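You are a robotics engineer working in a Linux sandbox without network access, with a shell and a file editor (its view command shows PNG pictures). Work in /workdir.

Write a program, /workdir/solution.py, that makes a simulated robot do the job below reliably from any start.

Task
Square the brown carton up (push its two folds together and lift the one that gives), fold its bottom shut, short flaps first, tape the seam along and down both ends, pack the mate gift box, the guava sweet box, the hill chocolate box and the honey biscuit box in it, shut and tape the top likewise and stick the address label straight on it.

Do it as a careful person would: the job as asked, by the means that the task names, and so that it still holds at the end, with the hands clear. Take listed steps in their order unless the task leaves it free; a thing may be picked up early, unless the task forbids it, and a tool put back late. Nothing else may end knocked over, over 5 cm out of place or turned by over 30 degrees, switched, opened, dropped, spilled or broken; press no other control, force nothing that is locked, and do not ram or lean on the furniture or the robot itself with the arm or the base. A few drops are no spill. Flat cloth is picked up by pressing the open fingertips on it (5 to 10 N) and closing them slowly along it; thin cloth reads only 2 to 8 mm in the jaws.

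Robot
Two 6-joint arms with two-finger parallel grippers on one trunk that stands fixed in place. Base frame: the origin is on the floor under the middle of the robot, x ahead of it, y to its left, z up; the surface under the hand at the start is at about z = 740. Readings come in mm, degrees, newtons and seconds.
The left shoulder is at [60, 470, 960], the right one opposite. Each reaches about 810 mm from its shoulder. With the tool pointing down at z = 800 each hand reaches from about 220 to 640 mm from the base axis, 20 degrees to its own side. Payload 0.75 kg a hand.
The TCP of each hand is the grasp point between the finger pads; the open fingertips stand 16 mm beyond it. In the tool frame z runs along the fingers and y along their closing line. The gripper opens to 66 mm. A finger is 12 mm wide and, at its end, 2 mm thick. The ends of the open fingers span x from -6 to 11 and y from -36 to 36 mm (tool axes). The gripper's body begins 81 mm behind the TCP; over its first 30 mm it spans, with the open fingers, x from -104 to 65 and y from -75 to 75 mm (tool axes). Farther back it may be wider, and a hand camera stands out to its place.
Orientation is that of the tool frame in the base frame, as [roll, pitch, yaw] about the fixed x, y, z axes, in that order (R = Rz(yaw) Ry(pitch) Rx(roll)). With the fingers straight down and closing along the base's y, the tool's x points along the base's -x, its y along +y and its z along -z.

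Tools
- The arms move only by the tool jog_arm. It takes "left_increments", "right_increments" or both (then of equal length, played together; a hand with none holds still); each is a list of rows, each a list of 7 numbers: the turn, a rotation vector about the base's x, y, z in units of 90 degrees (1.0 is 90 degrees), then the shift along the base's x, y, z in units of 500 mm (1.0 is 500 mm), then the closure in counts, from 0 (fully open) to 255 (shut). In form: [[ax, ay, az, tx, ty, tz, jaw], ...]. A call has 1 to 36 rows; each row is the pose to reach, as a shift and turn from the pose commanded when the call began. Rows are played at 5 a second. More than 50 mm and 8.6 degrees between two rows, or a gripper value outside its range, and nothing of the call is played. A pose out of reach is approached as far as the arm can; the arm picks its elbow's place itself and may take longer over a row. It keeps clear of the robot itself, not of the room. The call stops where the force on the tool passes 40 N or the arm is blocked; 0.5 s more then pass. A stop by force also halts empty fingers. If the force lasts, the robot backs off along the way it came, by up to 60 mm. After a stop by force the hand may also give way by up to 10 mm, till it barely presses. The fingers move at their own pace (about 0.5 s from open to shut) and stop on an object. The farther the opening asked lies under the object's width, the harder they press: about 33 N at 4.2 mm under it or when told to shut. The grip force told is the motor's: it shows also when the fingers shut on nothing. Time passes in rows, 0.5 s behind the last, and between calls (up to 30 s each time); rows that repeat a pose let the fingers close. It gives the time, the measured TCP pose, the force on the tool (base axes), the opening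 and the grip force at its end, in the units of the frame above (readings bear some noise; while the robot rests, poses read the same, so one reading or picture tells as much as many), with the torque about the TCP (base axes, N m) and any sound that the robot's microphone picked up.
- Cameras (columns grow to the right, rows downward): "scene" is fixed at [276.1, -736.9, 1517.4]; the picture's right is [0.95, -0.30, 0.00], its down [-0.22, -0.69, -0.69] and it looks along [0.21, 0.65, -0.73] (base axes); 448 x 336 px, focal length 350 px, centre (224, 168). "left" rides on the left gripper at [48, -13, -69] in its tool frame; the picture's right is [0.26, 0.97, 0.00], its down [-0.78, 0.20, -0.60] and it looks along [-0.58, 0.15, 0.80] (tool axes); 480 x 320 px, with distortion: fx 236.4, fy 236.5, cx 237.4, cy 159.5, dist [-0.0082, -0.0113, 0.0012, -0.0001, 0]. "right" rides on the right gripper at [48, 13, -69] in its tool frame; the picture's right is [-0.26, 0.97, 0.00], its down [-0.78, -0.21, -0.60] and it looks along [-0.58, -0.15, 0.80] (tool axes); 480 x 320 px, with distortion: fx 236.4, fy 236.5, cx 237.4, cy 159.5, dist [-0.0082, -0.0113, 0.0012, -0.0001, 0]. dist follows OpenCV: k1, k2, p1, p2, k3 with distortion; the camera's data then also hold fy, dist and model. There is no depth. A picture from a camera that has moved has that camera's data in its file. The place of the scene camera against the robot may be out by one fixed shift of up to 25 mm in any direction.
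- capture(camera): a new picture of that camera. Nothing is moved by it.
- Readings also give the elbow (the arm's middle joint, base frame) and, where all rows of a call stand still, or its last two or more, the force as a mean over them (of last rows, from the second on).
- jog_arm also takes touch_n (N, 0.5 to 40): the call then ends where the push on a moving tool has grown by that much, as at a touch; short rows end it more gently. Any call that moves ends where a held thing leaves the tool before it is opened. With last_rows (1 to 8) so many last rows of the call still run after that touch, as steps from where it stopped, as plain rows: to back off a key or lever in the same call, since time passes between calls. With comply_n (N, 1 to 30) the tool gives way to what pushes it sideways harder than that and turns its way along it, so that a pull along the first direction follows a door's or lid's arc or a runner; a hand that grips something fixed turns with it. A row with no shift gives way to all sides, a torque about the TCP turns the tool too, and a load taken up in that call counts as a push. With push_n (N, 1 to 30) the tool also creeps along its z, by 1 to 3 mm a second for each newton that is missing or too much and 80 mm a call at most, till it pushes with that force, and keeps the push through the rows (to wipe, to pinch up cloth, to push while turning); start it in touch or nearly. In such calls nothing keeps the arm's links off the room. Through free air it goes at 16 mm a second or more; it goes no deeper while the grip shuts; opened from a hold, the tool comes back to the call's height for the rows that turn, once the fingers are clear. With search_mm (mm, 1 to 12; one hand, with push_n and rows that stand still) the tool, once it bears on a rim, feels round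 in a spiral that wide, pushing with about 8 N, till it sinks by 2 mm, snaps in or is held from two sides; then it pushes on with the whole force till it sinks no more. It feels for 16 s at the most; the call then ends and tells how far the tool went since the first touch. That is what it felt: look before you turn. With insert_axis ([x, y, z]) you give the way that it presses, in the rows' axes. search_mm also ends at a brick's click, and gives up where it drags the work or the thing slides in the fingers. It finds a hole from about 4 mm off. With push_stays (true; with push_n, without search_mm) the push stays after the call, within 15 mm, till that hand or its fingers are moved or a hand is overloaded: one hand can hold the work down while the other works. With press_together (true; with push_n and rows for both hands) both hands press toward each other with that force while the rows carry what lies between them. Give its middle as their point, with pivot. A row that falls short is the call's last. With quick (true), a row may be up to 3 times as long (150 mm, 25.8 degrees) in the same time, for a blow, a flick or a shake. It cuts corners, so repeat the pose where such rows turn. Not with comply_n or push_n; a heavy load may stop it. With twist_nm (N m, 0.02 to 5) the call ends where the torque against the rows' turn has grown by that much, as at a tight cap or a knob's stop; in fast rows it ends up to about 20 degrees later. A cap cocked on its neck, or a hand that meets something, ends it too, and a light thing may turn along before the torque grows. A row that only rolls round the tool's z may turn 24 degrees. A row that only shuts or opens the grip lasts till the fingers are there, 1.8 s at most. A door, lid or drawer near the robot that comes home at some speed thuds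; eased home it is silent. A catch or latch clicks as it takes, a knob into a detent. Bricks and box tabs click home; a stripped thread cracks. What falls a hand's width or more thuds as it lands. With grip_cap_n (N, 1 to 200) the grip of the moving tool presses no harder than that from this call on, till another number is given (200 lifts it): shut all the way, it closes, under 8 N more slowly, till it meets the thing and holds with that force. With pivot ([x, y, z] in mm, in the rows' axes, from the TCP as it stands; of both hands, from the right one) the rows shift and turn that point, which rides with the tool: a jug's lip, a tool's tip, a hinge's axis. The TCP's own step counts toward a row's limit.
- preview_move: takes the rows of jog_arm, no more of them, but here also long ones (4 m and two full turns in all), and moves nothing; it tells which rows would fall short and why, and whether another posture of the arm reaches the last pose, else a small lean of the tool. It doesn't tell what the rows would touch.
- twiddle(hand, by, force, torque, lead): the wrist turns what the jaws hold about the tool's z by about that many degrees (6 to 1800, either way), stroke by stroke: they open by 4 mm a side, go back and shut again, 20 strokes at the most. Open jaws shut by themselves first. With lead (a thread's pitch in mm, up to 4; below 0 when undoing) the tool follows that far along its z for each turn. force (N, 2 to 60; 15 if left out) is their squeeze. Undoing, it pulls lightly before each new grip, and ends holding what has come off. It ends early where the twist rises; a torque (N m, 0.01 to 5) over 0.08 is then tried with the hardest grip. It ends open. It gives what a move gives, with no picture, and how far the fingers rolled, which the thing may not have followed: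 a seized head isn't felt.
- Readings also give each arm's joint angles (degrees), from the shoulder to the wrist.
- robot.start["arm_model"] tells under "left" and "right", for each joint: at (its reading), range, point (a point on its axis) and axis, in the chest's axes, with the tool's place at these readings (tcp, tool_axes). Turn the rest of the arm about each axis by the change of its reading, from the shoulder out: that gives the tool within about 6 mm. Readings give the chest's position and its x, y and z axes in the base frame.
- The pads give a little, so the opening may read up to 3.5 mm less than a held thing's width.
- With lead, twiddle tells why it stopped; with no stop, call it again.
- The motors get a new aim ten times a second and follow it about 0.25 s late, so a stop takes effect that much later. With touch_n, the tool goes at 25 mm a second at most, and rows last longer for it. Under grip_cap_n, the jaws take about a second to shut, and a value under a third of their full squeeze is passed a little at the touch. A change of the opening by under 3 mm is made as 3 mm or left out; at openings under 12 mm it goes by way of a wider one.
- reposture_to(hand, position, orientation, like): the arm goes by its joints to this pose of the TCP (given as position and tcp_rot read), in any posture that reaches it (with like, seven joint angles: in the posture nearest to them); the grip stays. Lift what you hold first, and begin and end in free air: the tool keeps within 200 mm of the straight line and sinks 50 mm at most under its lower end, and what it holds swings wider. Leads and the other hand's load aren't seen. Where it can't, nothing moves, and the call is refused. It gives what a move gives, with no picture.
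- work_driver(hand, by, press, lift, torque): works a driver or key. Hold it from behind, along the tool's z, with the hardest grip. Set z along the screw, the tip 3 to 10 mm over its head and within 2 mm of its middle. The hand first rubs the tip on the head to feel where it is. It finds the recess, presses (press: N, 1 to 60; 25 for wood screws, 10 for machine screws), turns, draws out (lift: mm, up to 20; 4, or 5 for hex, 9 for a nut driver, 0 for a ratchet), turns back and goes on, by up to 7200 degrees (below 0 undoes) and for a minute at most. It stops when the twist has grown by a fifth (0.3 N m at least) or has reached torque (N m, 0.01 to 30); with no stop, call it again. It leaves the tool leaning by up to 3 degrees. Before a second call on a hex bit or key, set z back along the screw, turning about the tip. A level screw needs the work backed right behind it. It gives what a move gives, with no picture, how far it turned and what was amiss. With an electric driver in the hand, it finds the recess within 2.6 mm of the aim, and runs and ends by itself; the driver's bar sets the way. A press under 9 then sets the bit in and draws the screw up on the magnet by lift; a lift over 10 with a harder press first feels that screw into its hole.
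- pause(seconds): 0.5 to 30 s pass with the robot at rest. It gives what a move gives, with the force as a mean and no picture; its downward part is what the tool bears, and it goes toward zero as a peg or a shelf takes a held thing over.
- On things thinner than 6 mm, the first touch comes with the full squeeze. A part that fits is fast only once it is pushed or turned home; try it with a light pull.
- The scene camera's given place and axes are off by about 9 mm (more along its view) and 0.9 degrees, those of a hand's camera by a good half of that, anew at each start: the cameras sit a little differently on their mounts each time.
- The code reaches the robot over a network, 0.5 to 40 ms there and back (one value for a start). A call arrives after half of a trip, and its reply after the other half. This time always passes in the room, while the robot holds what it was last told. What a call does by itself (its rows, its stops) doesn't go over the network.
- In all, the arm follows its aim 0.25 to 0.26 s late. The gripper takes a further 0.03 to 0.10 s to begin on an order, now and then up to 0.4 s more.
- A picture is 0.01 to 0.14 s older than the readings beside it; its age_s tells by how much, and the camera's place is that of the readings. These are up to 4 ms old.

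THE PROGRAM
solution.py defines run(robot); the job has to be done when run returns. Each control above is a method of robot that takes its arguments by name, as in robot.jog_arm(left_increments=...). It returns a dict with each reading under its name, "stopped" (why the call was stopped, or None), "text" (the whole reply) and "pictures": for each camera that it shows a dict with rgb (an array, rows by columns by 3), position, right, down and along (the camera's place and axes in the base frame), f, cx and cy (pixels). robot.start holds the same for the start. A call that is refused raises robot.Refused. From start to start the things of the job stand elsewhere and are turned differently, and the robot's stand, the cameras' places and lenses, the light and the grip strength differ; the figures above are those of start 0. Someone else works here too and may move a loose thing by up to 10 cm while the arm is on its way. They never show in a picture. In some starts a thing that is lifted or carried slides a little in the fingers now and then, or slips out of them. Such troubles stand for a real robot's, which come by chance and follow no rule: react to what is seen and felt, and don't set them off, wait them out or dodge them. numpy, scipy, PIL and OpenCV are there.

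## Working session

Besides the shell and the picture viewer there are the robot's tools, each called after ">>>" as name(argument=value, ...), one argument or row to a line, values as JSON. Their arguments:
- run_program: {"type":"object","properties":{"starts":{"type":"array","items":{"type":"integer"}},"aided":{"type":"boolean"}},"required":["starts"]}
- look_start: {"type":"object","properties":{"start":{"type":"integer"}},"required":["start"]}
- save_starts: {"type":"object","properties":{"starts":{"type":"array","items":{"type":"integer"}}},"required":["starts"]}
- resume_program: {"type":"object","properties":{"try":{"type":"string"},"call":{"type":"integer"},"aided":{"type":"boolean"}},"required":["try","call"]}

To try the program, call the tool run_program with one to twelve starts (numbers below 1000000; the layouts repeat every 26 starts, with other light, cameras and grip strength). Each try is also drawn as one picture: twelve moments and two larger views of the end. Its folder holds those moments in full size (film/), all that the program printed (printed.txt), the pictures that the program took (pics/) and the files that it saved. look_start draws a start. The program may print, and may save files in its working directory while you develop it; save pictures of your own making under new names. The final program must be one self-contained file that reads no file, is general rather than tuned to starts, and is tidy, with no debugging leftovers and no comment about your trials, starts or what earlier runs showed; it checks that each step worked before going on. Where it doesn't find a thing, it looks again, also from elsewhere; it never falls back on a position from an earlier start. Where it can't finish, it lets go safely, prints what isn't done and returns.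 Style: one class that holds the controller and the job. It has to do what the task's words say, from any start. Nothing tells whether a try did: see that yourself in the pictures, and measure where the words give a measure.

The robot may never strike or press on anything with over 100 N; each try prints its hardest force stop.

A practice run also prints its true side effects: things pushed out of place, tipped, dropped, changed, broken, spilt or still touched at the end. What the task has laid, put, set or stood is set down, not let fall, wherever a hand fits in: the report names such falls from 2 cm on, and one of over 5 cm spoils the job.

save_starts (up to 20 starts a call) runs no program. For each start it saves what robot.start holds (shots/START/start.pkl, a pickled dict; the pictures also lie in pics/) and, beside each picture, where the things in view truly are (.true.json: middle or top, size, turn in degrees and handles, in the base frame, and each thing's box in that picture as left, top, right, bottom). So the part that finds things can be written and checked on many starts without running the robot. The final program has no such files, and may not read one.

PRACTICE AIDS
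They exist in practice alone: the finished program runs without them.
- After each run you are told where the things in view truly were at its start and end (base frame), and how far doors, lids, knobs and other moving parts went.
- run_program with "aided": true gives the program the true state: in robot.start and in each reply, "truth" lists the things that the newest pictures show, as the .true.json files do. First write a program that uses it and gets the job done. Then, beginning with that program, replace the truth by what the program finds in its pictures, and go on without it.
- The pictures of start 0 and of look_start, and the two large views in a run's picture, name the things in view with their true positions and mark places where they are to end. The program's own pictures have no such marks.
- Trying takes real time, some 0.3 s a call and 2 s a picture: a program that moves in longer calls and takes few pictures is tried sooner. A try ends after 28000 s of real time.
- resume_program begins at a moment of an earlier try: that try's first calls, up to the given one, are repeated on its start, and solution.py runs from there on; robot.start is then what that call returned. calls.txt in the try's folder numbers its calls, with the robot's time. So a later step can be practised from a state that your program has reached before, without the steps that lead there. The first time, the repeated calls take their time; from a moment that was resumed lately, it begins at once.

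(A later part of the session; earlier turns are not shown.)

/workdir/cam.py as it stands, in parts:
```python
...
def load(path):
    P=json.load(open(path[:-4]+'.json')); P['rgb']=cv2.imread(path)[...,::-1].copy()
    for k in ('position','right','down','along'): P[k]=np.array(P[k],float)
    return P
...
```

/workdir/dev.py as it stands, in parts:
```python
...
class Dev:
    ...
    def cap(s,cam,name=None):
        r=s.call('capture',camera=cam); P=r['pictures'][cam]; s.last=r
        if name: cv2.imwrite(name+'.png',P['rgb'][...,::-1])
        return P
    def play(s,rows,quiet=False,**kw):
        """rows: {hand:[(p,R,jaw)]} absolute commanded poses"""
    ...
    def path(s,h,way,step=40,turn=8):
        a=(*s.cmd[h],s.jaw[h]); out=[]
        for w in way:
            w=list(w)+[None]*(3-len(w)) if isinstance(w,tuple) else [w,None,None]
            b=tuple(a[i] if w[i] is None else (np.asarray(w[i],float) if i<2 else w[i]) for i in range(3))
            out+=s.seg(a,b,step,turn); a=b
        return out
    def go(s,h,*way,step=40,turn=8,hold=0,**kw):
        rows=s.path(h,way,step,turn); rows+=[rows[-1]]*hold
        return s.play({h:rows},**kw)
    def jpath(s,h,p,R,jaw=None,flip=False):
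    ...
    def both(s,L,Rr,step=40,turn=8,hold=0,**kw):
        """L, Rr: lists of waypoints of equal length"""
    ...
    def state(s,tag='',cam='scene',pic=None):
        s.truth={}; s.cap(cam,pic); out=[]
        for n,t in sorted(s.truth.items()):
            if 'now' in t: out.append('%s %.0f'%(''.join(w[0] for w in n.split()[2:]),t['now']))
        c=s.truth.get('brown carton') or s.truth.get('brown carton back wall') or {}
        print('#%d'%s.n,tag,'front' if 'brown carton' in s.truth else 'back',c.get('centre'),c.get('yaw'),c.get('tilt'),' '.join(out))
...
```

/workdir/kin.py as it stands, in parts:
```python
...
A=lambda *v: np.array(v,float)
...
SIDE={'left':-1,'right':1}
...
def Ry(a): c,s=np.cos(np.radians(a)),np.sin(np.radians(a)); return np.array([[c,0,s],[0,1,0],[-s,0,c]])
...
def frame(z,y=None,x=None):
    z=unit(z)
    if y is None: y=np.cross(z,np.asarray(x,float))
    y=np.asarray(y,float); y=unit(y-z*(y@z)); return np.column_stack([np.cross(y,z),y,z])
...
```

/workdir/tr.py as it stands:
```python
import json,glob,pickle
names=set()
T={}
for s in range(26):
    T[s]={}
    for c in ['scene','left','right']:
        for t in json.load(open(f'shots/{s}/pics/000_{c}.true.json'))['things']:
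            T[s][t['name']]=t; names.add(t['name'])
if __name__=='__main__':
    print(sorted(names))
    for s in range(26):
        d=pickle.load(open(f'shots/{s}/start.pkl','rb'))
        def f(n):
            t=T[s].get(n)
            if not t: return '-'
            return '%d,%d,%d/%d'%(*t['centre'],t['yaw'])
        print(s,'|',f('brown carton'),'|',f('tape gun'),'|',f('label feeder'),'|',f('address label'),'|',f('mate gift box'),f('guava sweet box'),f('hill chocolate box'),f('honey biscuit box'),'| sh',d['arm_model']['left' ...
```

```bash
cd /workdir; ls; cat kin.py; cat dev.py; cat dry.py
```

```text
__pycache__
cam.py
dev.py
dry.py
fric.py
kin.py
mont.py
pics
runs
shots
solution.py
start0
tr.py
view
vw.py
import numpy as np
from scipy.spatial.transform import Rotation as Rot
A=lambda *v: np.array(v,float)
X,Y,Z=np.eye(3)
SIDE={'left':-1,'right':1}
LO=A(-175,-104,2,-175,-105,-175); HI=A(175,70,178,175,126,175)
def rpy(a): return Rot.from_euler('xyz',a,degrees=True).as_matrix()
def torpy(R): return Rot.from_matrix(R).as_euler('xyz',degrees=True)
def rv(v): return Rot.from_rotvec(np.radians(np.asarray(v,float))).as_matrix()
def logr(R): return np.degrees(Rot.from_matrix(R).as_rotvec())
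def Rx(a): c,s=np.cos(np.radians(a)),np.sin(np.radians(a)); return np.array([[1,0,0],[0,c,-s],[0,s,c]])
def Ry(a): c,s=np.cos(np.radians(a)),np.sin(np.radians(a)); return np.array([[c,0,s],[0,1,0],[-s,0,c]])
def Rz(a): c,s=np.cos(np.radians(a)),np.sin(np.radians(a)); return np.array([[c,-s,0],[s,c,0],[0,0,1]])
def unit(v):
    v=np.asarray(v,float); return v/np.linalg.norm(v)
def frame(z,y=None,x=None):
    z=unit(z)
    if y is None: y=np.cross(z,np.asarray(x,float))
    y=np.asarray(y,float); y=unit(y-z*(y@z)); return np.column_stack([np.cross(y,z),y,z])
def wrap(a): return (a+180)%360-180
L1=np.hypot(300,60); OFF=np.degrees(np.arctan2(60,300)); L2=300.; L3=199.7
def shoulder(h): return A(60,-470*SIDE[h],960)
def fk(h,q,full=False):
    s=SIDE[h]; B=Rz(s*q[0]); E=shoulder(h)+B@Ry(q[1]+OFF)@Z*L1
    F=B@Ry(q[1]+q[2]); W=E+F@Z*L2
    R=F@Rz(s*q[3])@Ry(q[4])@Rz(s*q[5]); p=W+R@Z*L3
    return (p,R,E,W) if full else (p,R)
def ik(h,p,R,flip=False):
    s=SIDE[h]; W=np.asarray(p,float)-R@Z*L3-shoulder(h)
    az=np.degrees(np.arctan2(W[1],W[0])); r=np.hypot(W[0],W[1]); d=np.linalg.norm(W)
    c=(d*d-L1*L1-L2*L2)/(2*L1*L2)
    if abs(c)>1: return None
    bend=np.arccos(c); a=np.degrees(np.arctan2(r,W[2])-np.arctan2(L2*np.sin(bend),L1+L2*np.cos(bend)))
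    q2=a-OFF; q3=np.degrees(bend)+OFF
    M=(Rz(az)@Ry(q2+q3)).T@R
    q5=np.degrees(np.arccos(np.clip(M[2,2],-1,1))); q4=np.degrees(np.arctan2(M[1,2],M[0,2])); q6=np.degrees(np.arctan2(M[2,1],-M[2,0]))
    if flip: q4,q5,q6=wrap(q4+180),-q5,wrap(q6+180)
    return A(s*az,q2,q3,s*q4,q5,s*q6)
def margin(q): return -99 if q is None else min((q-LO).min(),(HI-q).min())
if __name__=='__main__':
    import pickle
    for s in (0,5,9):
      d=pickle.load(open(f'shots/{s}/start.pkl','rb'))
      for h in SIDE:
        q=np.delete(d[h+'_joint angles'],2); p,R=fk(h,q)
        print(np.round(p-d[h+'_position'],1),np.round(logr(R@rpy(d[h+'_tcp_rot']).T),2),np.round(ik(h,d[h+'_position'],rpy(d[h+'_tcp_rot']))-q,2))
import re, glob, os, sys, time, pickle, json
import numpy as np, cv2
from kin import *
np.set_printoptions(precision=1,suppress=True,linewidth=200)
class Dev:
    def __init__(s,robot,src=None):
        s.robot=robot; s.r=robot.start; s.n=0
        s.truth={}
        if src:
            st=pickle.load(open(glob.glob('/workdir/runs/%03d_start%d/state.pkl'%(src[0],startno()))[0],'rb'))
            s.hist={k:v for k,v in st.items() if k<=src[1]}
            s.n=src[1]; s.cmd,s.jaw,s.r=pickle.loads(st[src[1]])
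        else:
            s.hist={}
            s.cmd={h:s.pose(h) for h in SIDE}; s.jaw={h:0 for h in SIDE}
        s.note(robot.start)
    def note(s,r):
        for t in r.get('truth',[]) or []: s.truth[t['name']]=t
    def save(s):
        s.hist[s.n]=pickle.dumps((s.cmd,s.jaw,{k:v for k,v in s.r.items() if k not in('pictures','truth','text')}))
        pickle.dump(s.hist,open('state.pkl','wb'))
    def call(s,name,**kw):
        r=getattr(s.robot,name)(**kw); s.n+=1; s.note(r)
        if 'left_position' in r: s.r=r
        s.save()
        return r
    def pose(s,h): return np.array(s.r[h+'_position'],float),rpy(s.r[h+'_tcp_rot'])
    def q(s,h): return np.delete(s.r[h+'_joint angles'],2)
    def show(s,h,tag=''):
        p,R=s.pose(h); c,C=s.cmd[h]
        print('#%d %s %s p'%(s.n,tag,h[0]),p,'e',p-c,logr(R@C.T),'F',np.array(s.r.get(h+'_mean force',s.r[h+'_force'])),'w',s.r[h+'_grip_width'],'q',np.round(s.q(h)).astype(int))
    def cap(s,cam,name=None):
        r=s.call('capture',camera=cam); P=r['pictures'][cam]; s.last=r
        if name: cv2.imwrite(name+'.png',P['rgb'][...,::-1])
        return P
    def play(s,rows,quiet=False,**kw):
        """rows: {hand:[(p,R,jaw)]} absolute commanded poses"""
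        n=max(len(v) for v in rows.values())
        rows={h:list(v)+[v[-1]]*(n-len(v)) for h,v in rows.items()}
        for a in range(0,n,36):
            args={}; c0=dict(s.cmd)
            for h,v in rows.items():
                c,C=s.cmd[h]
                args[h+'_increments']=[[*map(float,logr(R@C.T)/90),*map(float,(p-c)/500),float(j)] for p,R,j in v[a:a+36]]
            r=s.call('jog_arm',**args,**kw)
            for h,v in rows.items():
                p,R,j=v[a:a+36][-1]; s.cmd[h]=(p,R); s.jaw[h]=j
            if r['stopped']:
                if not(quiet and 'as was asked' in r['stopped']): print('  STOP',r['stopped'].replace("the commanded pose now lies on the row's line, as far along as the tool got",'~').replace('the force on the tool changed by as much as was asked','touch'))
                for h,v in rows.items():
                    P=np.array([c0[h][0]]+[w[0] for w in v[a:a+36]]); Rs=[c0[h][1]]+[w[1] for w in v[a:a+36]]
                    m=re.search(r'row (\d+)',r['stopped']); k=int(m.group(1)) if m else len(P)-1
                    k=min(k,len(P)-1); u=P[k]-P[k-1]; p=s.pose(h)[0]
                    if "row's line" in r['stopped']:
                        s.cmd[h]=(P[k-1]+u*((p-P[k-1])@u/max(u@u,1e-6)),Rs[k])
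                    else: s.cmd[h]=s.pose(h)
            extra=[l for l in r['text'].split('\n') if not l.startswith(('left_','right_','chest','time_s','left joints','right joints','stopped in'))]
            extra=[l for l in extra if not l.startswith('stops so far')]
            if extra: print('  ',extra)
            s.save()
            if r['stopped']: break
        if not quiet:
            for h in rows: s.show(h)
        return r
    def seg(s,a,b,step=40,turn=8,n=None):
        (p,R,j),(p2,R2,j2)=a,b
        w=logr(R2@R.T)
        if n is None: n=max(1,int(np.ceil(max(np.linalg.norm(p2-p)/step,np.linalg.norm(w)/turn))))
        return [(p+(p2-p)*k/n,rv(w*k/n)@R,j2) for k in range(1,n+1)]
    def path(s,h,way,step=40,turn=8):
        a=(*s.cmd[h],s.jaw[h]); out=[]
        for w in way:
            w=list(w)+[None]*(3-len(w)) if isinstance(w,tuple) else [w,None,None]
            b=tuple(a[i] if w[i] is None else (np.asarray(w[i],float) if i<2 else w[i]) for i in range(3))
            out+=s.seg(a,b,step,turn); a=b
        return out
    def go(s,h,*way,step=40,turn=8,hold=0,**kw):
        rows=s.path(h,way,step,turn); rows+=[rows[-1]]*hold
        return s.play({h:rows},**kw)
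    def jpath(s,h,p,R,jaw=None,flip=False):
        q0=s.q(h); q0i=ik(h,*s.cmd[h],flip=q0[4]<0)
        if q0i is not None and np.abs(q0i-q0).max()<30: q0=q0i
        q1=ik(h,p,R,flip)
        if margin(q1)<0: print('  UNREACHABLE',h,p,q1)
        j=s.jaw[h] if jaw is None else jaw
        for n in range(1,200):
            P=[fk(h,q0+(q1-q0)*k/n) for k in range(0,n+1)]
            if all(np.linalg.norm(a[0]-b[0])<48 and np.linalg.norm(logr(a[1]@b[1].T))<8.3 for a,b in zip(P,P[1:])): break
        return s.seg((*s.cmd[h],j),(*P[1],j),48,8.3)+[(a,b,j) for a,b in P[2:]]
    def jgo(s,h,p,R,jaw=None,flip=False,hold=0,**kw):
        rows=s.jpath(h,np.asarray(p,float),R,jaw,flip); rows+=[rows[-1]]*hold
        return s.play({h:rows},**kw)
    def grip(s,h,j,n=3,**kw):
        return s.play({h:[(*s.cmd[h],j)]*n},**kw)
    def lookpose(s,h,eye,at,up=None,tilt=18,roll=0):
        """tool pose whose camera is at eye and sees 'at' tilt degrees off the tool's z"""
        d=unit(np.asarray(at,float)-eye)
        if up is None: up=shoulder(h)-eye; up[2]=-400
        R=frame(d,x=up)@Rz(roll)@Ry(tilt)
        return np.asarray(eye,float)-R@A(48,13*SIDE[h],-69),R
    def carton(s):
        out=[]
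        for n,t in sorted(s.truth.items()):
            if 'now' in t: out.append('%s %.0f'%(''.join(w[0] for w in n.split()[2:]),t['now']))
        c=s.truth.get('brown carton',{})
        print('  carton',c.get('centre'),'yaw',c.get('yaw'),'tilt',c.get('tilt'),' '.join(out))

    def both(s,L,Rr,step=40,turn=8,hold=0,**kw):
        """L, Rr: lists of waypoints of equal length"""
        rows={'left':[],'right':[]}; a={h:(*s.cmd[h],s.jaw[h]) for h in rows}
        for wl,wr in zip(L,Rr):
            b={}
            for h,w in (('left',wl),('right',wr)):
                w=list(w)+[None]*(3-len(w)) if isinstance(w,tuple) else [w,None,None]
                b[h]=tuple(a[h][i] if w[i] is None else (np.asarray(w[i],float) if i<2 else w[i]) for i in range(3))
            n=max(len(s.seg(a[h],b[h],step,turn)) for h in rows)
            for h in rows: rows[h]+=s.seg(a[h],b[h],n=n)
            a=b
        for h in rows: rows[h]+=[rows[h][-1]]*hold
        return s.play(rows,**kw)
    def c(s,h): return s.cmd[h][0]
    def tip(s,h,t): p,R=s.pose(h); return p+R@t
    def settle(s,goals,tol=1.0,n=5,rot=True):
        """goals {h:(p,R)}: corrects the command till the reading is at the goal"""
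        for k in range(n):
            rows={}; bad=False
            for h,(p,R) in goals.items():
                m,M=s.pose(h); c,C=s.cmd[h]; e=p-m; w=logr(R@M.T)*rot
                bad|=np.linalg.norm(e)>tol
                rows[h]=s.seg((c,C,s.jaw[h]),(c+e,rv(w)@C,s.jaw[h]))
            if not bad: return
            s.play(rows,quiet=True)
    def touch(s,h,u,dist=40,n=5):
        u=unit(u); p0=s.pose(h)[0]
        for k in range(6):
            a=s.pose(h)[0]; rest=dist-(a-p0)@u
            r=s.go(h,s.c(h)+u*max(rest,12),step=5,touch_n=n,quiet=True)
            if not r['stopped']: return False
            if k and (s.pose(h)[0]-a)@u<1.5: return True
    def ang(s,n): 
        t=s.truth.get('brown carton '+n); return t['now'] if t else float('nan')
    def state(s,tag='',cam='scene',pic=None):
        s.truth={}; s.cap(cam,pic); out=[]
        for n,t in sorted(s.truth.items()):
            if 'now' in t: out.append('%s %.0f'%(''.join(w[0] for w in n.split()[2:]),t['now']))
        c=s.truth.get('brown carton') or s.truth.get('brown carton back wall') or {}
        print('#%d'%s.n,tag,'front' if 'brown carton' in s.truth else 'back',c.get('centre'),c.get('yaw'),c.get('tilt'),' '.join(out))
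    def F(s,h): return np.array(s.r.get(h+'_mean force',s.r[h+'_force']))
def startno(): return int(os.getcwd().split('start')[-1])
def gunR(e,t=-X):
    e=np.radians(e); gx=-(np.cos(e)*t+np.sin(e)*Z); gy=-np.sin(e)*t+np.cos(e)*Z
    return np.column_stack([gx,gy,np.cross(gx,gy)])
FL=np.diag([-1.,1,-1])
def gunpose(P,e,t=-X,gx=-52,beta=0):
    G=gunR(e,t); return np.asarray(P,float)-G@A(141.5-gx,-33.5,0),G@Ry(-beta)@FL
# kinematic dry run of solution.py: python3 dry.py START [RUN CALL]
import warnings; warnings.simplefilter("ignore")
import sys,os,pickle,glob,runpy,numpy as np
sys.path.insert(0,'/workdir')
from kin import *
from tr import T
n=int(sys.argv[1])
class Mock:
    class Refused(Exception): pass
    def __init__(s):
        s.start=pickle.load(open(f'/workdir/shots/{n%26}/start.pkl','rb'))
        s.truth=list(T[n%26].values())+[dict(name='red tape gun',centre=[480,-560,769],yaw=10,tilt=0,foot_top_z=[740,798])]
        s.start['truth']=s.truth
        s.r={k:v for k,v in s.start.items() if k!='pictures'}
        s.cmd={h:(np.array(s.r[h+'_position']),rpy(s.r[h+'_tcp_rot'])) for h in SIDE}
        if len(sys.argv)>2:
            st=pickle.load(open(glob.glob('/workdir/runs/%03d_start%d/state.pkl'%(int(sys.argv[2]),n))[0],'rb'))
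            s.cmd,_,r=pickle.loads(st[int(sys.argv[3])]); s.r.update(r); s.cmd=dict(s.cmd)
        s.t=0;s.k=0;s.pics=0
    def out(s): s.k+=1; return dict(s.r,stopped=None,text='',truth=s.truth,time_s=s.t)
    def jog_arm(s,**kw):
        for h in SIDE:
            rows=kw.get(h+'_increments')
            if not rows: continue
            c,C=s.cmd[h]; prev=(c,C); bad=None; pv=np.array(kw.get('pivot',(0,0,0)),float)
            for w in rows:
                D=rv(np.array(w[:3])*90); p,R=c+np.array(w[3:6])*500+pv-D@pv,D@C
                if not kw.get('quick') and (np.linalg.norm(p-prev[0])>50 or np.linalg.norm(logr(R@prev[1].T))>8.6): print('DRY: row too long',s.k+1,h)
                prev=(p,R); q=max((ik(h,p,R,f) for f in (0,1)),key=margin) if margin(ik(h,p,R))<0 else ik(h,p,R)
                if margin(q)<0: bad=(p,q)
                else: s.r[h+'_joint angles']=np.insert(q,2,0)
            if bad: print('DRY: out of reach in call',s.k+1,h,np.round(bad[0]),None if bad[1] is None else np.round(bad[1]))
            s.cmd[h]=prev; s.r[h+'_position']=prev[0]; s.r[h+'_tcp_rot']=torpy(prev[1]); L=len(rows)
        s.t+=L*0.2+0.5
        return s.out()
    def capture(s,camera): s.pics+=1; return dict(s.out(),pictures={camera:s.start['pictures'][camera]})
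    def pause(s,seconds): s.t+=seconds; return s.out()
m=Mock(); os.makedirs(f'/tmp/dry_start{n}',exist_ok=True); os.chdir(f'/tmp/dry_start{n}')
import io,contextlib
buf=io.StringIO()
try:
    with contextlib.redirect_stdout(buf): runpy.run_path('/workdir/solution.py')['run'](m)
finally:
    print('\n'.join(l for l in buf.getvalue().split('\n') if 'DRY' in l or 'UNREACH' in l)); print('calls',m.k,'time',round(m.t),'pics',m.pics)
```

```bash
cd /workdir; cat solution.py; cat cam.py; cat vw.py; cat tr.py; ls runs
```

```text
import sys; sys.path.insert(0,'/workdir')
from dev import *
def run(robot):
    d=Dev(robot,(25,36))
    C=A(422,-131,827)
    tau=np.radians(30)
    def hand(h,c,th,gap):
        s=SIDE[h]; R=Ry(th-45)@frame(A(0,s*np.cos(tau),-np.sin(tau)),x=Z)
        return (c+Ry(th)@A(0,-s*(120+gap),23)-R@A(0,0,16),R,0)
    d.go('right',d.c('right')+A(0,-60,0),quiet=True)
    d.play({h:d.jpath(h,hand(h,C,0,55)[0]+Z*40,hand(h,C,0,55)[1],0) for h in SIDE},quiet=True)
    d.both(*[[hand(h,C,0,35)] for h in SIDE],hold=2,quiet=True); d.state('near')
    d.both(*[[hand(h,C,0,-20)] for h in SIDE],step=8,hold=2); d.state('held',pic='a2'); d.cap('left','a3')
    def c(th,m): a=np.radians(th); return A(C[0]-20*th/90,C[1]+50*th/90,740+137*np.sin(a)+87*np.cos(a)+m)
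    d.both(*[[hand(h,c(th,25),th,-20) for th in (0,15,30,45)] for h in SIDE],step=15,turn=6,quiet=True); d.state('mid',pic='a4')
    d.both(*[[hand(h,c(th,25),th,-20) for th in (60,75,90)] for h in SIDE],step=15,turn=6,hold=1); d.state('up',pic='a5')
    d.both(*[[hand(h,c(90,-3),90,-20)] for h in SIDE],step=8,hold=2); d.state('down')
    d.both(*[[hand(h,c(90,-3),90,25),hand(h,c(90,40),90,60)] for h in SIDE],step=10,hold=2,quiet=True); d.state('free',pic='a6')
import json,glob,cv2,numpy as np
def load(path):
    P=json.load(open(path[:-4]+'.json')); P['rgb']=cv2.imread(path)[...,::-1].copy()
    for k in ('position','right','down','along'): P[k]=np.array(P[k],float)
    return P
def pics(run,pat='*'):
    return [load(f) for f in sorted(glob.glob('/workdir/runs/%03d_*/pics/%s.png'%(run,pat)))]
def K(P): return np.array([[P['f'],0,P['cx']],[0,P.get('fy',P['f']),P['cy']],[0,0,1]])
def D(P): return np.array(P.get('dist',np.zeros(5)),float)
def Rc(P): return np.column_stack([P['right'],P['down'],P['along']])
def proj(P,pts):
    pts=np.asarray(pts,float); c=(pts.reshape(-1,3)-P['position'])@Rc(P)
    z=np.maximum(c[:,2],1e-3); x,y=c[:,0]/z,c[:,1]/z; k1,k2,p1,p2,k3=D(P); r=np.minimum(x*x+y*y,2.5)
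    g=1+k1*r+k2*r*r+k3*r**3
    xd=x*g+2*p1*x*y+p2*(r+2*x*x); yd=y*g+p1*(r+2*y*y)+2*p2*x*y
    k=K(P); return np.stack([k[0,0]*xd+k[0,2],k[1,1]*yd+k[1,2]],-1).reshape(pts.shape[:-1]+(2,))
def ray(P,uv):
    uv=np.asarray(uv,float); n=cv2.undistortPoints(uv.reshape(-1,1,2),K(P),D(P)).reshape(-1,2)
    return (np.column_stack([n,np.ones(len(n))])@Rc(P).T).reshape(uv.shape[:-1]+(3,))
def onz(P,uv,z):
    d=ray(P,uv); return P['position']+d*((z-P['position'][2])/d[...,2])[...,None]
def ortho(P,o,ex,ey,xr,yr,s=2):
    xs=np.arange(xr[0],xr[1],1/s); ys=np.arange(yr[1],yr[0],-1/s)
    G=np.asarray(o,float)+xs[None,:,None]*np.asarray(ex,float)+ys[:,None,None]*np.asarray(ey,float)
    uv=proj(P,G).astype(np.float32)
    return cv2.remap(P['rgb'],uv[...,0],uv[...,1],cv2.INTER_CUBIC)
def grid(im,xr,yr,s,step=20):
    im=im.copy()
    for x in range(int(np.ceil(xr[0]/step))*step,int(xr[1]),step):
        u=int((x-xr[0])*s); im[:,u]=im[:,u]//2+100; cv2.putText(im,str(x),(u+1,10),0,0.35,(255,255,0),1)
    for y in range(int(np.ceil(yr[0]/step))*step+step,int(yr[1]),step):
        v=int((yr[1]-y)*s); im[v]=im[v]//2+100; cv2.putText(im,str(y),(1,v-1),0,0.35,(255,255,0),1)
    return im
def save(n,im): cv2.imwrite('/workdir/view/'+n+'.png',np.ascontiguousarray(im[...,::-1]))
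import sys,cv2,numpy as np,glob
# usage: vw.py run cols scale name1 name2 ...   (names ending with ~ are turned by 180)
def main(run,cols,scale,names,out='view/a.png'):
    import os
    if os.path.exists(out): os.remove(out)
    R=glob.glob('/workdir/runs/%03d_%s'%(int(run.split('_')[0]),'start'+run.split('_')[1] if '_' in run else '*'))[0]+'/'
    fs=[]
    for n in names:
        fl=n.endswith('~'); n=n.rstrip('~')
        fs+=[(f,fl) for f in sorted(glob.glob(R+n+'.png'))]
    ims=[]
    for f,fl in fs:
        i=cv2.imread(f)
        if fl: i=np.ascontiguousarray(i[::-1,::-1])
        i=cv2.resize(i,None,fx=scale,fy=scale,interpolation=cv2.INTER_CUBIC if scale>1 else cv2.INTER_AREA)
        cv2.putText(i,f.split('/')[-1][:-4],(3,14),cv2.FONT_HERSHEY_SIMPLEX,0.5,(0,255,255),1); ims.append(i)
    h=max(i.shape[0] for i in ims); w=max(i.shape[1] for i in ims)
    M=np.zeros(((len(ims)+cols-1)//cols*h,cols*w,3),np.uint8)
    for k,i in enumerate(ims):
        r,c=divmod(k,cols); M[r*h:r*h+i.shape[0],c*w:c*w+i.shape[1]]=i
    cv2.imwrite(out,M)
if __name__=='__main__': main(sys.argv[1],int(sys.argv[2]),float(sys.argv[3]),sys.argv[4:])
import json,glob,pickle
names=set()
T={}
for s in range(26):
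    T[s]={}
    for c in ['scene','left','right']:
        for t in json.load(open(f'shots/{s}/pics/000_{c}.true.json'))['things']:
            T[s][t['name']]=t; names.add(t['name'])
if __name__=='__main__':
    print(sorted(names))
    for s in range(26):
        d=pickle.load(open(f'shots/{s}/start.pkl','rb'))
        def f(n):
            t=T[s].get(n)
            if not t: return '-'
            return '%d,%d,%d/%d'%(*t['centre'],t['yaw'])
        print(s,'|',f('brown carton'),'|',f('tape gun'),'|',f('label feeder'),'|',f('address label'),'|',f('mate gift box'),f('guava sweet box'),f('hill chocolate box'),f('honey biscuit box'),'| sh',d['arm_model']['left']['point'][1],d['arm_model']['right']['point'][1],d['chest position'])
003_start0
004_start0
005_start0
006_start0
007_start0
008_start13
009_start13
010_start13
011_start13
012_start13
013_start24
014_start13
014_start39
014_start65
014_start91
015_start0
016_start0
017_start0
018_start0
019_start0
020_start0
021_start0
022_start13
023_start13
024_start13
025_start13
026_start13
027_start13
```

View /workdir/start0/pics/000_scene.png

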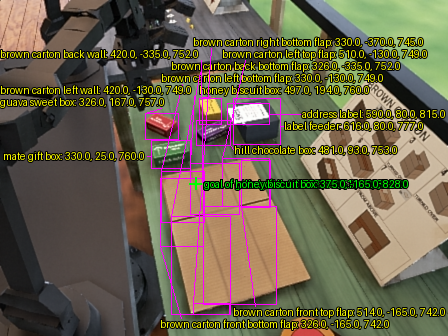

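```bash
cd /workdir; python3 -c "
import json
for c in ['scene','right']:
    d=json.load(open(f'shots/0/pics/000_{c}.true.json'))
    for k,v in d.items():
        if k!='things': print(k,v)
    for t in d['things']: print(json.dumps(t))
    break
"; ls view; ls runs/025_start13 runs/025_start13/pics; cat runs/025_start13/printed.txt | tail -30
```

```text
time_s 0.0
{"name": "brown carton", "centre": [420.0, -165.0, 742.0], "size": [240.0, 101.0, 4.0], "yaw": -90.0, "tilt": 0, "foot_top_z": [740.0, 743.0]}
{"name": "mate gift box", "centre": [330.0, 25.0, 760.0], "size": [105.0, 55.0, 40.0], "yaw": 0.0, "tilt": 0, "foot_top_z": [740.0, 780.0], "box": [151, 140, 190, 168]}
{"name": "brown carton inside", "top": [375.0, -165.0, 828.0], "size": [228.0, 158.0], "yaw": -90.0}
{"name": "guava sweet box", "centre": [326.0, 167.0, 757.0], "size": [90.0, 54.0, 34.0], "yaw": 131.0, "tilt": 0, "foot_top_z": [740.0, 774.0], "box": [145, 113, 178, 139]}
{"name": "hill chocolate box", "centre": [481.0, 93.0, 753.0], "size": [100.0, 48.0, 26.0], "yaw": -162.0, "tilt": 0, "foot_top_z": [740.0, 766.0], "box": [196, 120, 230, 145]}
{"name": "honey biscuit box", "centre": [497.0, 194.0, 760.0], "size": [85.0, 55.0, 40.0], "yaw": -89.0, "tilt": 0, "foot_top_z": [740.0, 780.0], "box": [199, 98, 221, 124]}
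{"name": "address label", "centre": [590.0, 80.0, 815.0], "size": [76.0, 114.0, 0.0], "yaw": -90.0, "tilt": 0, "foot_top_z": [814.0, 816.0], "box": [227, 103, 269, 124]}
{"name": "brown carton left bottom flap", "centre": [330.0, -130.0, 749.0], "handles": [[295.0, -157.0, 750.0]], "moves": "turns", "axis": [0.0, -1.0, 0.03], "pivot": [373.0, -130.0, 749.0], "now": 0.0, "shut_open": [90.0, 0.0], "box": [161, 171, 204, 222]}
{"name": "brown carton front bottom flap", "centre": [326.0, -165.0, 742.0], "handles": [[291.0, -126.0, 742.0]], "moves": "turns", "axis": [0.0, 1.0, 0.0], "pivot": [369.0, -165.0, 742.0], "now": 0.0, "shut_open": [90.0, 0.0], "box": [160, 178, 203, 246]}
{"name": "brown carton left wall", "centre": [420.0, -130.0, 749.0], "moves": "turns", "axis": [-1.0, 0.0, 0.0], "pivot": [420.0, -215.0, 750.0], "now": 2.0, "shut_open": [90.0, 0.0], "box": [190, 163, 239, 214]}
{"name": "label feeder", "centre": [616.0, 80.0, 777.0], "size": [120.0, 118.0, 75.0], "yaw": -90.0, "tilt": 0, "foot_top_z": [740.0, 815.0], "box": [233, 98, 280, 144]}
{"name": "brown carton back bottom flap", "centre": [326.0, -335.0, 752.0], "handles": [[291.0, -374.0, 752.0]], "moves": "turns", "axis": [0.0, -1.0, 0.0], "pivot": [369.0, -335.0, 752.0], "now": 0.0, "shut_open": [90.0, 0.0], "box": [171, 216, 230, 314]}
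{"name": "brown carton left top flap", "centre": [510.0, -130.0, 749.0], "handles": [[545.0, -130.0, 749.0]], "moves": "turns", "axis": [0.0, 1.0, -0.03], "pivot": [467.0, -130.0, 749.0], "now": 0.0, "shut_open": [90.0, 0.0], "box": [222, 158, 269, 206]}
{"name": "brown carton front top flap", "centre": [514.0, -165.0, 742.0], "handles": [[549.0, -165.0, 742.0]], "moves": "turns", "axis": [0.0, -1.0, 0.0], "pivot": [471.0, -165.0, 742.0], "now": 0.0, "shut_open": [90.0, 0.0], "box": [241, 160, 270, 207]}
{"name": "brown carton back wall", "centre": [420.0, -335.0, 752.0], "moves": "turns", "axis": [-1.0, 0.0, 0.0], "pivot": [420.0, -455.0, 750.0], "now": 178.0, "shut_open": [90.0, 0.0], "box": [203, 206, 276, 304]}
{"name": "brown carton right bottom flap", "centre": [330.0, -370.0, 745.0], "handles": [[295.0, -343.0, 744.0]], "moves": "turns", "axis": [0.0, 1.0, -0.03], "pivot": [373.0, -370.0, 745.0], "now": -0.0, "shut_open": [90.0, 0.0], "box": [193, 303, 229, 314]}
a.png
b.png
c.png
runs/025_start13:
a0.png
a1.png
a2.png
calls.txt
film
film.png
pics
printed.txt
solution.py
state.pkl

runs/025_start13/pics:
040_scene.json
040_scene.png
042_scene.json
042_scene.png
044_scene.json
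044_scene.png
047_scene.json
047_scene.png
#34 free back [422.0, -153.0, 907.0] None None bbf 0 btf 0 bw 108 fbf 0 lbf -0 ltf -0 lw 72 rbf -0 rtf -0 rw 72
#36 free back [422.0, -155.0, 907.0] None None bbf 0 btf 0 bw 109 lbf -0 ltf -0 lw 71 rbf -0 rtf -0 rw 71
#38 free back [422.0, -155.0, 907.0] None None bbf 0 btf 0 bw 109 lbf -0 ltf -0 lw 71 rbf -0 rtf -0 rw 71
```

```bash
cd /workdir; python3 vw.py 27 3 1 'a2' 'a3' 'a4' 'a5' 'a6'; cat runs/027_start13/printed.txt; python3 -c "
from tr import T
for s in range(26):
    def f(n):
        t=T[s].get(n)
        return '-' if not t else '%d,%d/%d'%(*t['centre'][:2],t['yaw'])
    print(s,f('brown carton'),'| feed',f('label feeder'),'|',f('mate gift box'),f('guava sweet box'),f('hill chocolate box'),f('honey biscuit box'), '|', [ (n,f(n)) for n in T[s] if 'gun' in n or 'leaf' in n or 'sheet' in n])
"
```

```text
#40 near back [422.0, -155.0, 907.0] None None bbf 0 btf 0 bw 109 fbf 0 lbf -0 ltf -0 lw 71 rbf -0 rtf -0 rw 71
#41  l p [419.2  -9.9 852.6] e [ 2.9  7.2 -3.1] [ 1.7 -0.2  2. ] F [-3.5  6.3  2.8] w 65.3 q [ 48  38 103 148  32 -29]
#41  r p [ 416.5 -246.3  856.6] e [ 0.2 -1.4  0.9] [-0.3  0.2 -2.3] F [-3.6 -2.9  2.8] w 66.0 q [ 11  24 135 116  58 -29]
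#42 held back [462.0, -161.0, 961.0] None None bbf 0 bw 139 fbf 0 ftf 1 lbf -0 ltf -0 lw 41 rbf 1 rtf -0 rw 41
#45 mid back [420.0, -81.0, 920.0] None None bbf 0 btf 0 bw 106 fbf 0 lbf 0 ltf -0 lw 74 rbf 1 rtf -0 rw 74
#46  l p [425.6  31.2 905.3] e [-5.1 -1.7 -2.4] [ 2.7 -0.4 -0.9] F [-7.7  4.5  2.3] w 65.5 q [ 32  45  74  73  72 115]
#46  r p [ 431.6 -194.9  906.2] e [ 0.9 -0.  -1.5] [-2.2 -0.4 -0.3] F [-5.9 -2.9  2.3] w 66.0 q [ 13  35  94  67  82 100]
#47 up back [409.0, -131.0, 864.0] None None bbf 0 btf 0 bw 136 fbf 0 lbf 0 ltf -0 lw 44 rbf 1 rtf -0 rw 44
#48  l p [426.2  30.6 879.2] e [-4.5 -2.3 -0.5] [ 2.7 -0.2 -0.8] F [-3.2  1.7  2.1] w 65.5 q [ 32  48  74  74  71 112]
#48  r p [ 432.  -194.3  879.8] e [1.3 0.6 0.1] [-2.1 -0.2 -0.4] F [-2.1 -1.6  3.1] w 66.0 q [13 38 94 67 81 97]
#49 down back [410.0, -149.0, 837.0] None None bbf 0 btf 0 bw 147 ftf 1 lbf 0 ltf -0 lw 33 rbf 1 rtf -0 rw 33
#51 free back [409.0, -147.0, 840.0] None None bbf 0 btf 0 bw 146 fbf 0 lbf 0 ltf -0 lw 34 rbf 1 rtf -0 rw 34
0 420,-165/-90 | feed 616,80/-90 | 330,25/0 326,167/131 481,93/-162 497,194/-89 | []
1 329,-183/-99 | feed - | 477,21/-14 274,159/28 513,188/13 391,173/-62 | []
2 - | feed 640,-33/-74 | 314,30/-4 356,133/-132 - 498,-6/7 | []
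3 476,-256/-83 | feed - | 324,-43/24 347,118/129 494,-44/0 519,78/-84 | []
4 335,-196/-101 | feed - | 294,30/0 277,142/-92 454,35/64 406,173/-2 | []
5 379,-136/-87 | feed 663,125/-60 | 461,54/5 477,296/-6 331,128/149 307,262/112 | []
6 370,-215/-90 | feed - | 280,-25/0 307,71/-127 415,-25/0 456,152/101 | []
7 439,-205/-92 | feed - | 318,-27/-4 358,186/-2 471,8/-81 355,84/12 | [('leaflet', '736,-223/-108')]
8 380,-300/-79 | feed - | 313,-84/12 387,151/157 454,-103/-156 456,20/30 | [('red tape gun', '520,-660/8')]
9 395,-171/-76 | feed 575,112/-85 | 264,30/23 378,274/-16 397,36/12 369,173/-35 | []
10 377,-176/-60 | feed 602,81/-71 | 276,67/119 387,202/169 590,-94/-45 415,88/-10 | []
11 420,-115/-90 | feed - | 330,75/0 341,250/-101 469,135/170 518,261/-157 | []
12 496,-83/-73 | feed 681,161/-88 | 337,122/16 299,292/13 510,159/-25 495,317/56 | []
13 417,-67/-90 | feed 638,121/-76 | 360,134/50 309,264/-138 490,172/-16 434,314/-30 | []
14 444,-158/-115 | feed 646,111/-74 | 337,62/-10 323,180/4 464,93/-25 505,211/21 | []
15 - | feed - | 382,14/-8 - 514,15/5 433,121/-19 | []
16 - | feed 516,180/-90 | 247,227/-108 417,314/-87 356,89/175 365,225/0 | []
17 370,-215/-90 | feed - | 280,-25/0 278,112/-129 422,80/162 446,164/9 | [('leaflet', '749,-350/-90')]
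18 370,-165/-90 | feed 566,80/-90 | 280,25/0 318,157/76 415,25/0 438,138/-57 | []
19 408,-221/-66 | feed 616,-40/-120 | 266,100/93 317,-18/32 373,202/66 446,-2/-9 | []
20 426,-142/-112 | feed 655,132/-98 | 349,78/10 326,238/-137 516,47/19 458,236/-9 | []
21 349,-123/-89 | feed - | 322,70/-12 327,191/104 450,109/-105 475,276/-139 | []
22 324,-202/-82 | feed - | 280,26/-13 253,120/-9 419,56/-17 412,209/-40 | [('leaflet', '724,-285/-90'), ('red tape gun', '439,-550/19')]
23 286,-71/-85 | feed 639,110/-106 | 299,113/177 255,266/22 423,95/-1 455,224/-26 | []
24 335,-102/-87 | feed 633,129/-91 | 271,113/0 335,355/-62 397,147/-112 459,270/76 | []
25 339,-183/-90 | feed 564,155/-76 | 279,32/-12 409,66/112 534,-31/22 425,213/172 | [('leaflet', '721,-262/-92')]
```

View /workdir/view/a.png

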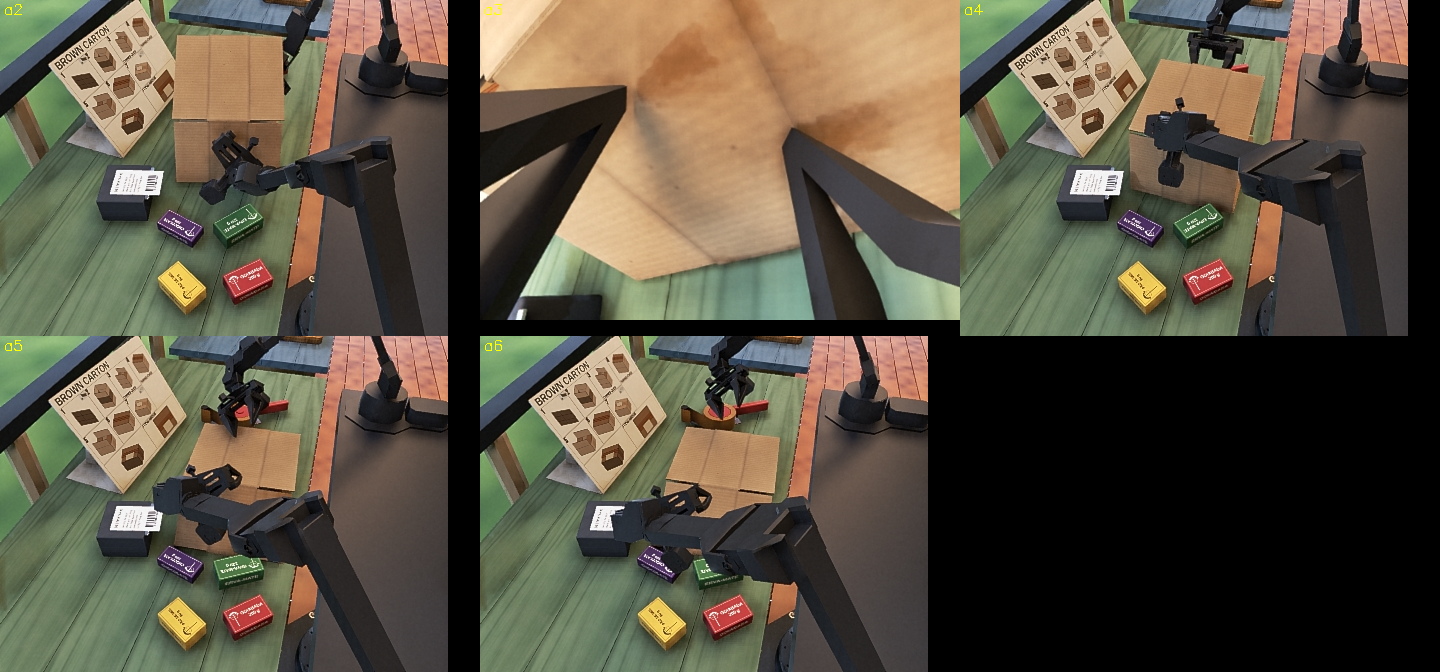

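```bash
cd /workdir; cat > solution.py <<'E'
import sys; sys.path.insert(0,'/workdir')
from dev import *
def pinch(h,C,G,phi,psi,alpha=15,depth=56,ds=10,back=0):
    a,l,n=G.T; sg=-SIDE[h]; phi,psi,alpha=np.radians([phi,psi,alpha])
    w=n*np.sin(phi)-l*np.cos(phi); o=sg*(l*np.sin(phi)+n*np.cos(phi))
    f=-a*np.cos(psi)+o*np.sin(psi); z=-f*np.cos(alpha)-w*np.sin(alpha)
    return C+sg*118*l-47*a+depth*f+ds*w-back*z,frame(z,x=-w)
def run(robot):
    d=Dev(robot,(25,36))
    C=A(422,-128,824.5); G=np.eye(3)
    d.go('right',d.c('right')+A(-60,-60,0),quiet=True)
    def at(h,*a,j=0,dz=0,**k):
        p,R=pinch(h,*a,**k); return (p+Z*dz,R,j)
    d.play({h:d.jpath(h,*at(h,C,G,71,15,back=75,dz=150)) for h in SIDE},quiet=True)
    d.both(*[[at(h,C,G,71,15,back=75,dz=10)] for h in SIDE],hold=1); d.state('near',pic='a1'); d.cap('left','a2')
    d.both(*[[at(h,C,G,71,15)] for h in SIDE],step=15,hold=1); d.state('in')
    d.both(*[[at(h,C,G,71,15,j=255)] for h in SIDE],hold=4); d.state('held',pic='a3')
    def c(th,m): a=np.radians(th); return A(C[0]-30*th/90,C[1]+30*th/90,740+137*np.sin(a)+87*np.cos(a)+m)
    d.both(*[[at(h,c(0,20),G,90,20,j=255)]+[at(h,c(th,20),Ry(th),90,20+th/6,j=255) for th in (15,30,45)] for h in SIDE],step=20,turn=6,quiet=True); d.state('mid',pic='a4')
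    d.both(*[[at(h,c(th,20),Ry(th),90,20+th/6,j=255) for th in (60,75,90)] for h in SIDE],step=20,turn=6,hold=1); d.state('up',pic='a5')
    d.both(*[[at(h,c(90,0),Ry(90),90,35,j=255)] for h in SIDE],step=8,hold=2); d.state('down')
    d.both(*[[at(h,c(90,0),Ry(90),90,35,j=0)]*3+[at(h,c(90,0),Ry(90),90,30,j=0,back=70)] for h in SIDE],step=15,hold=2,quiet=True); d.state('free',pic='a6')
E
python3 dry.py 13 25 36
```

```text
calls 17 time 22 pics 8
```

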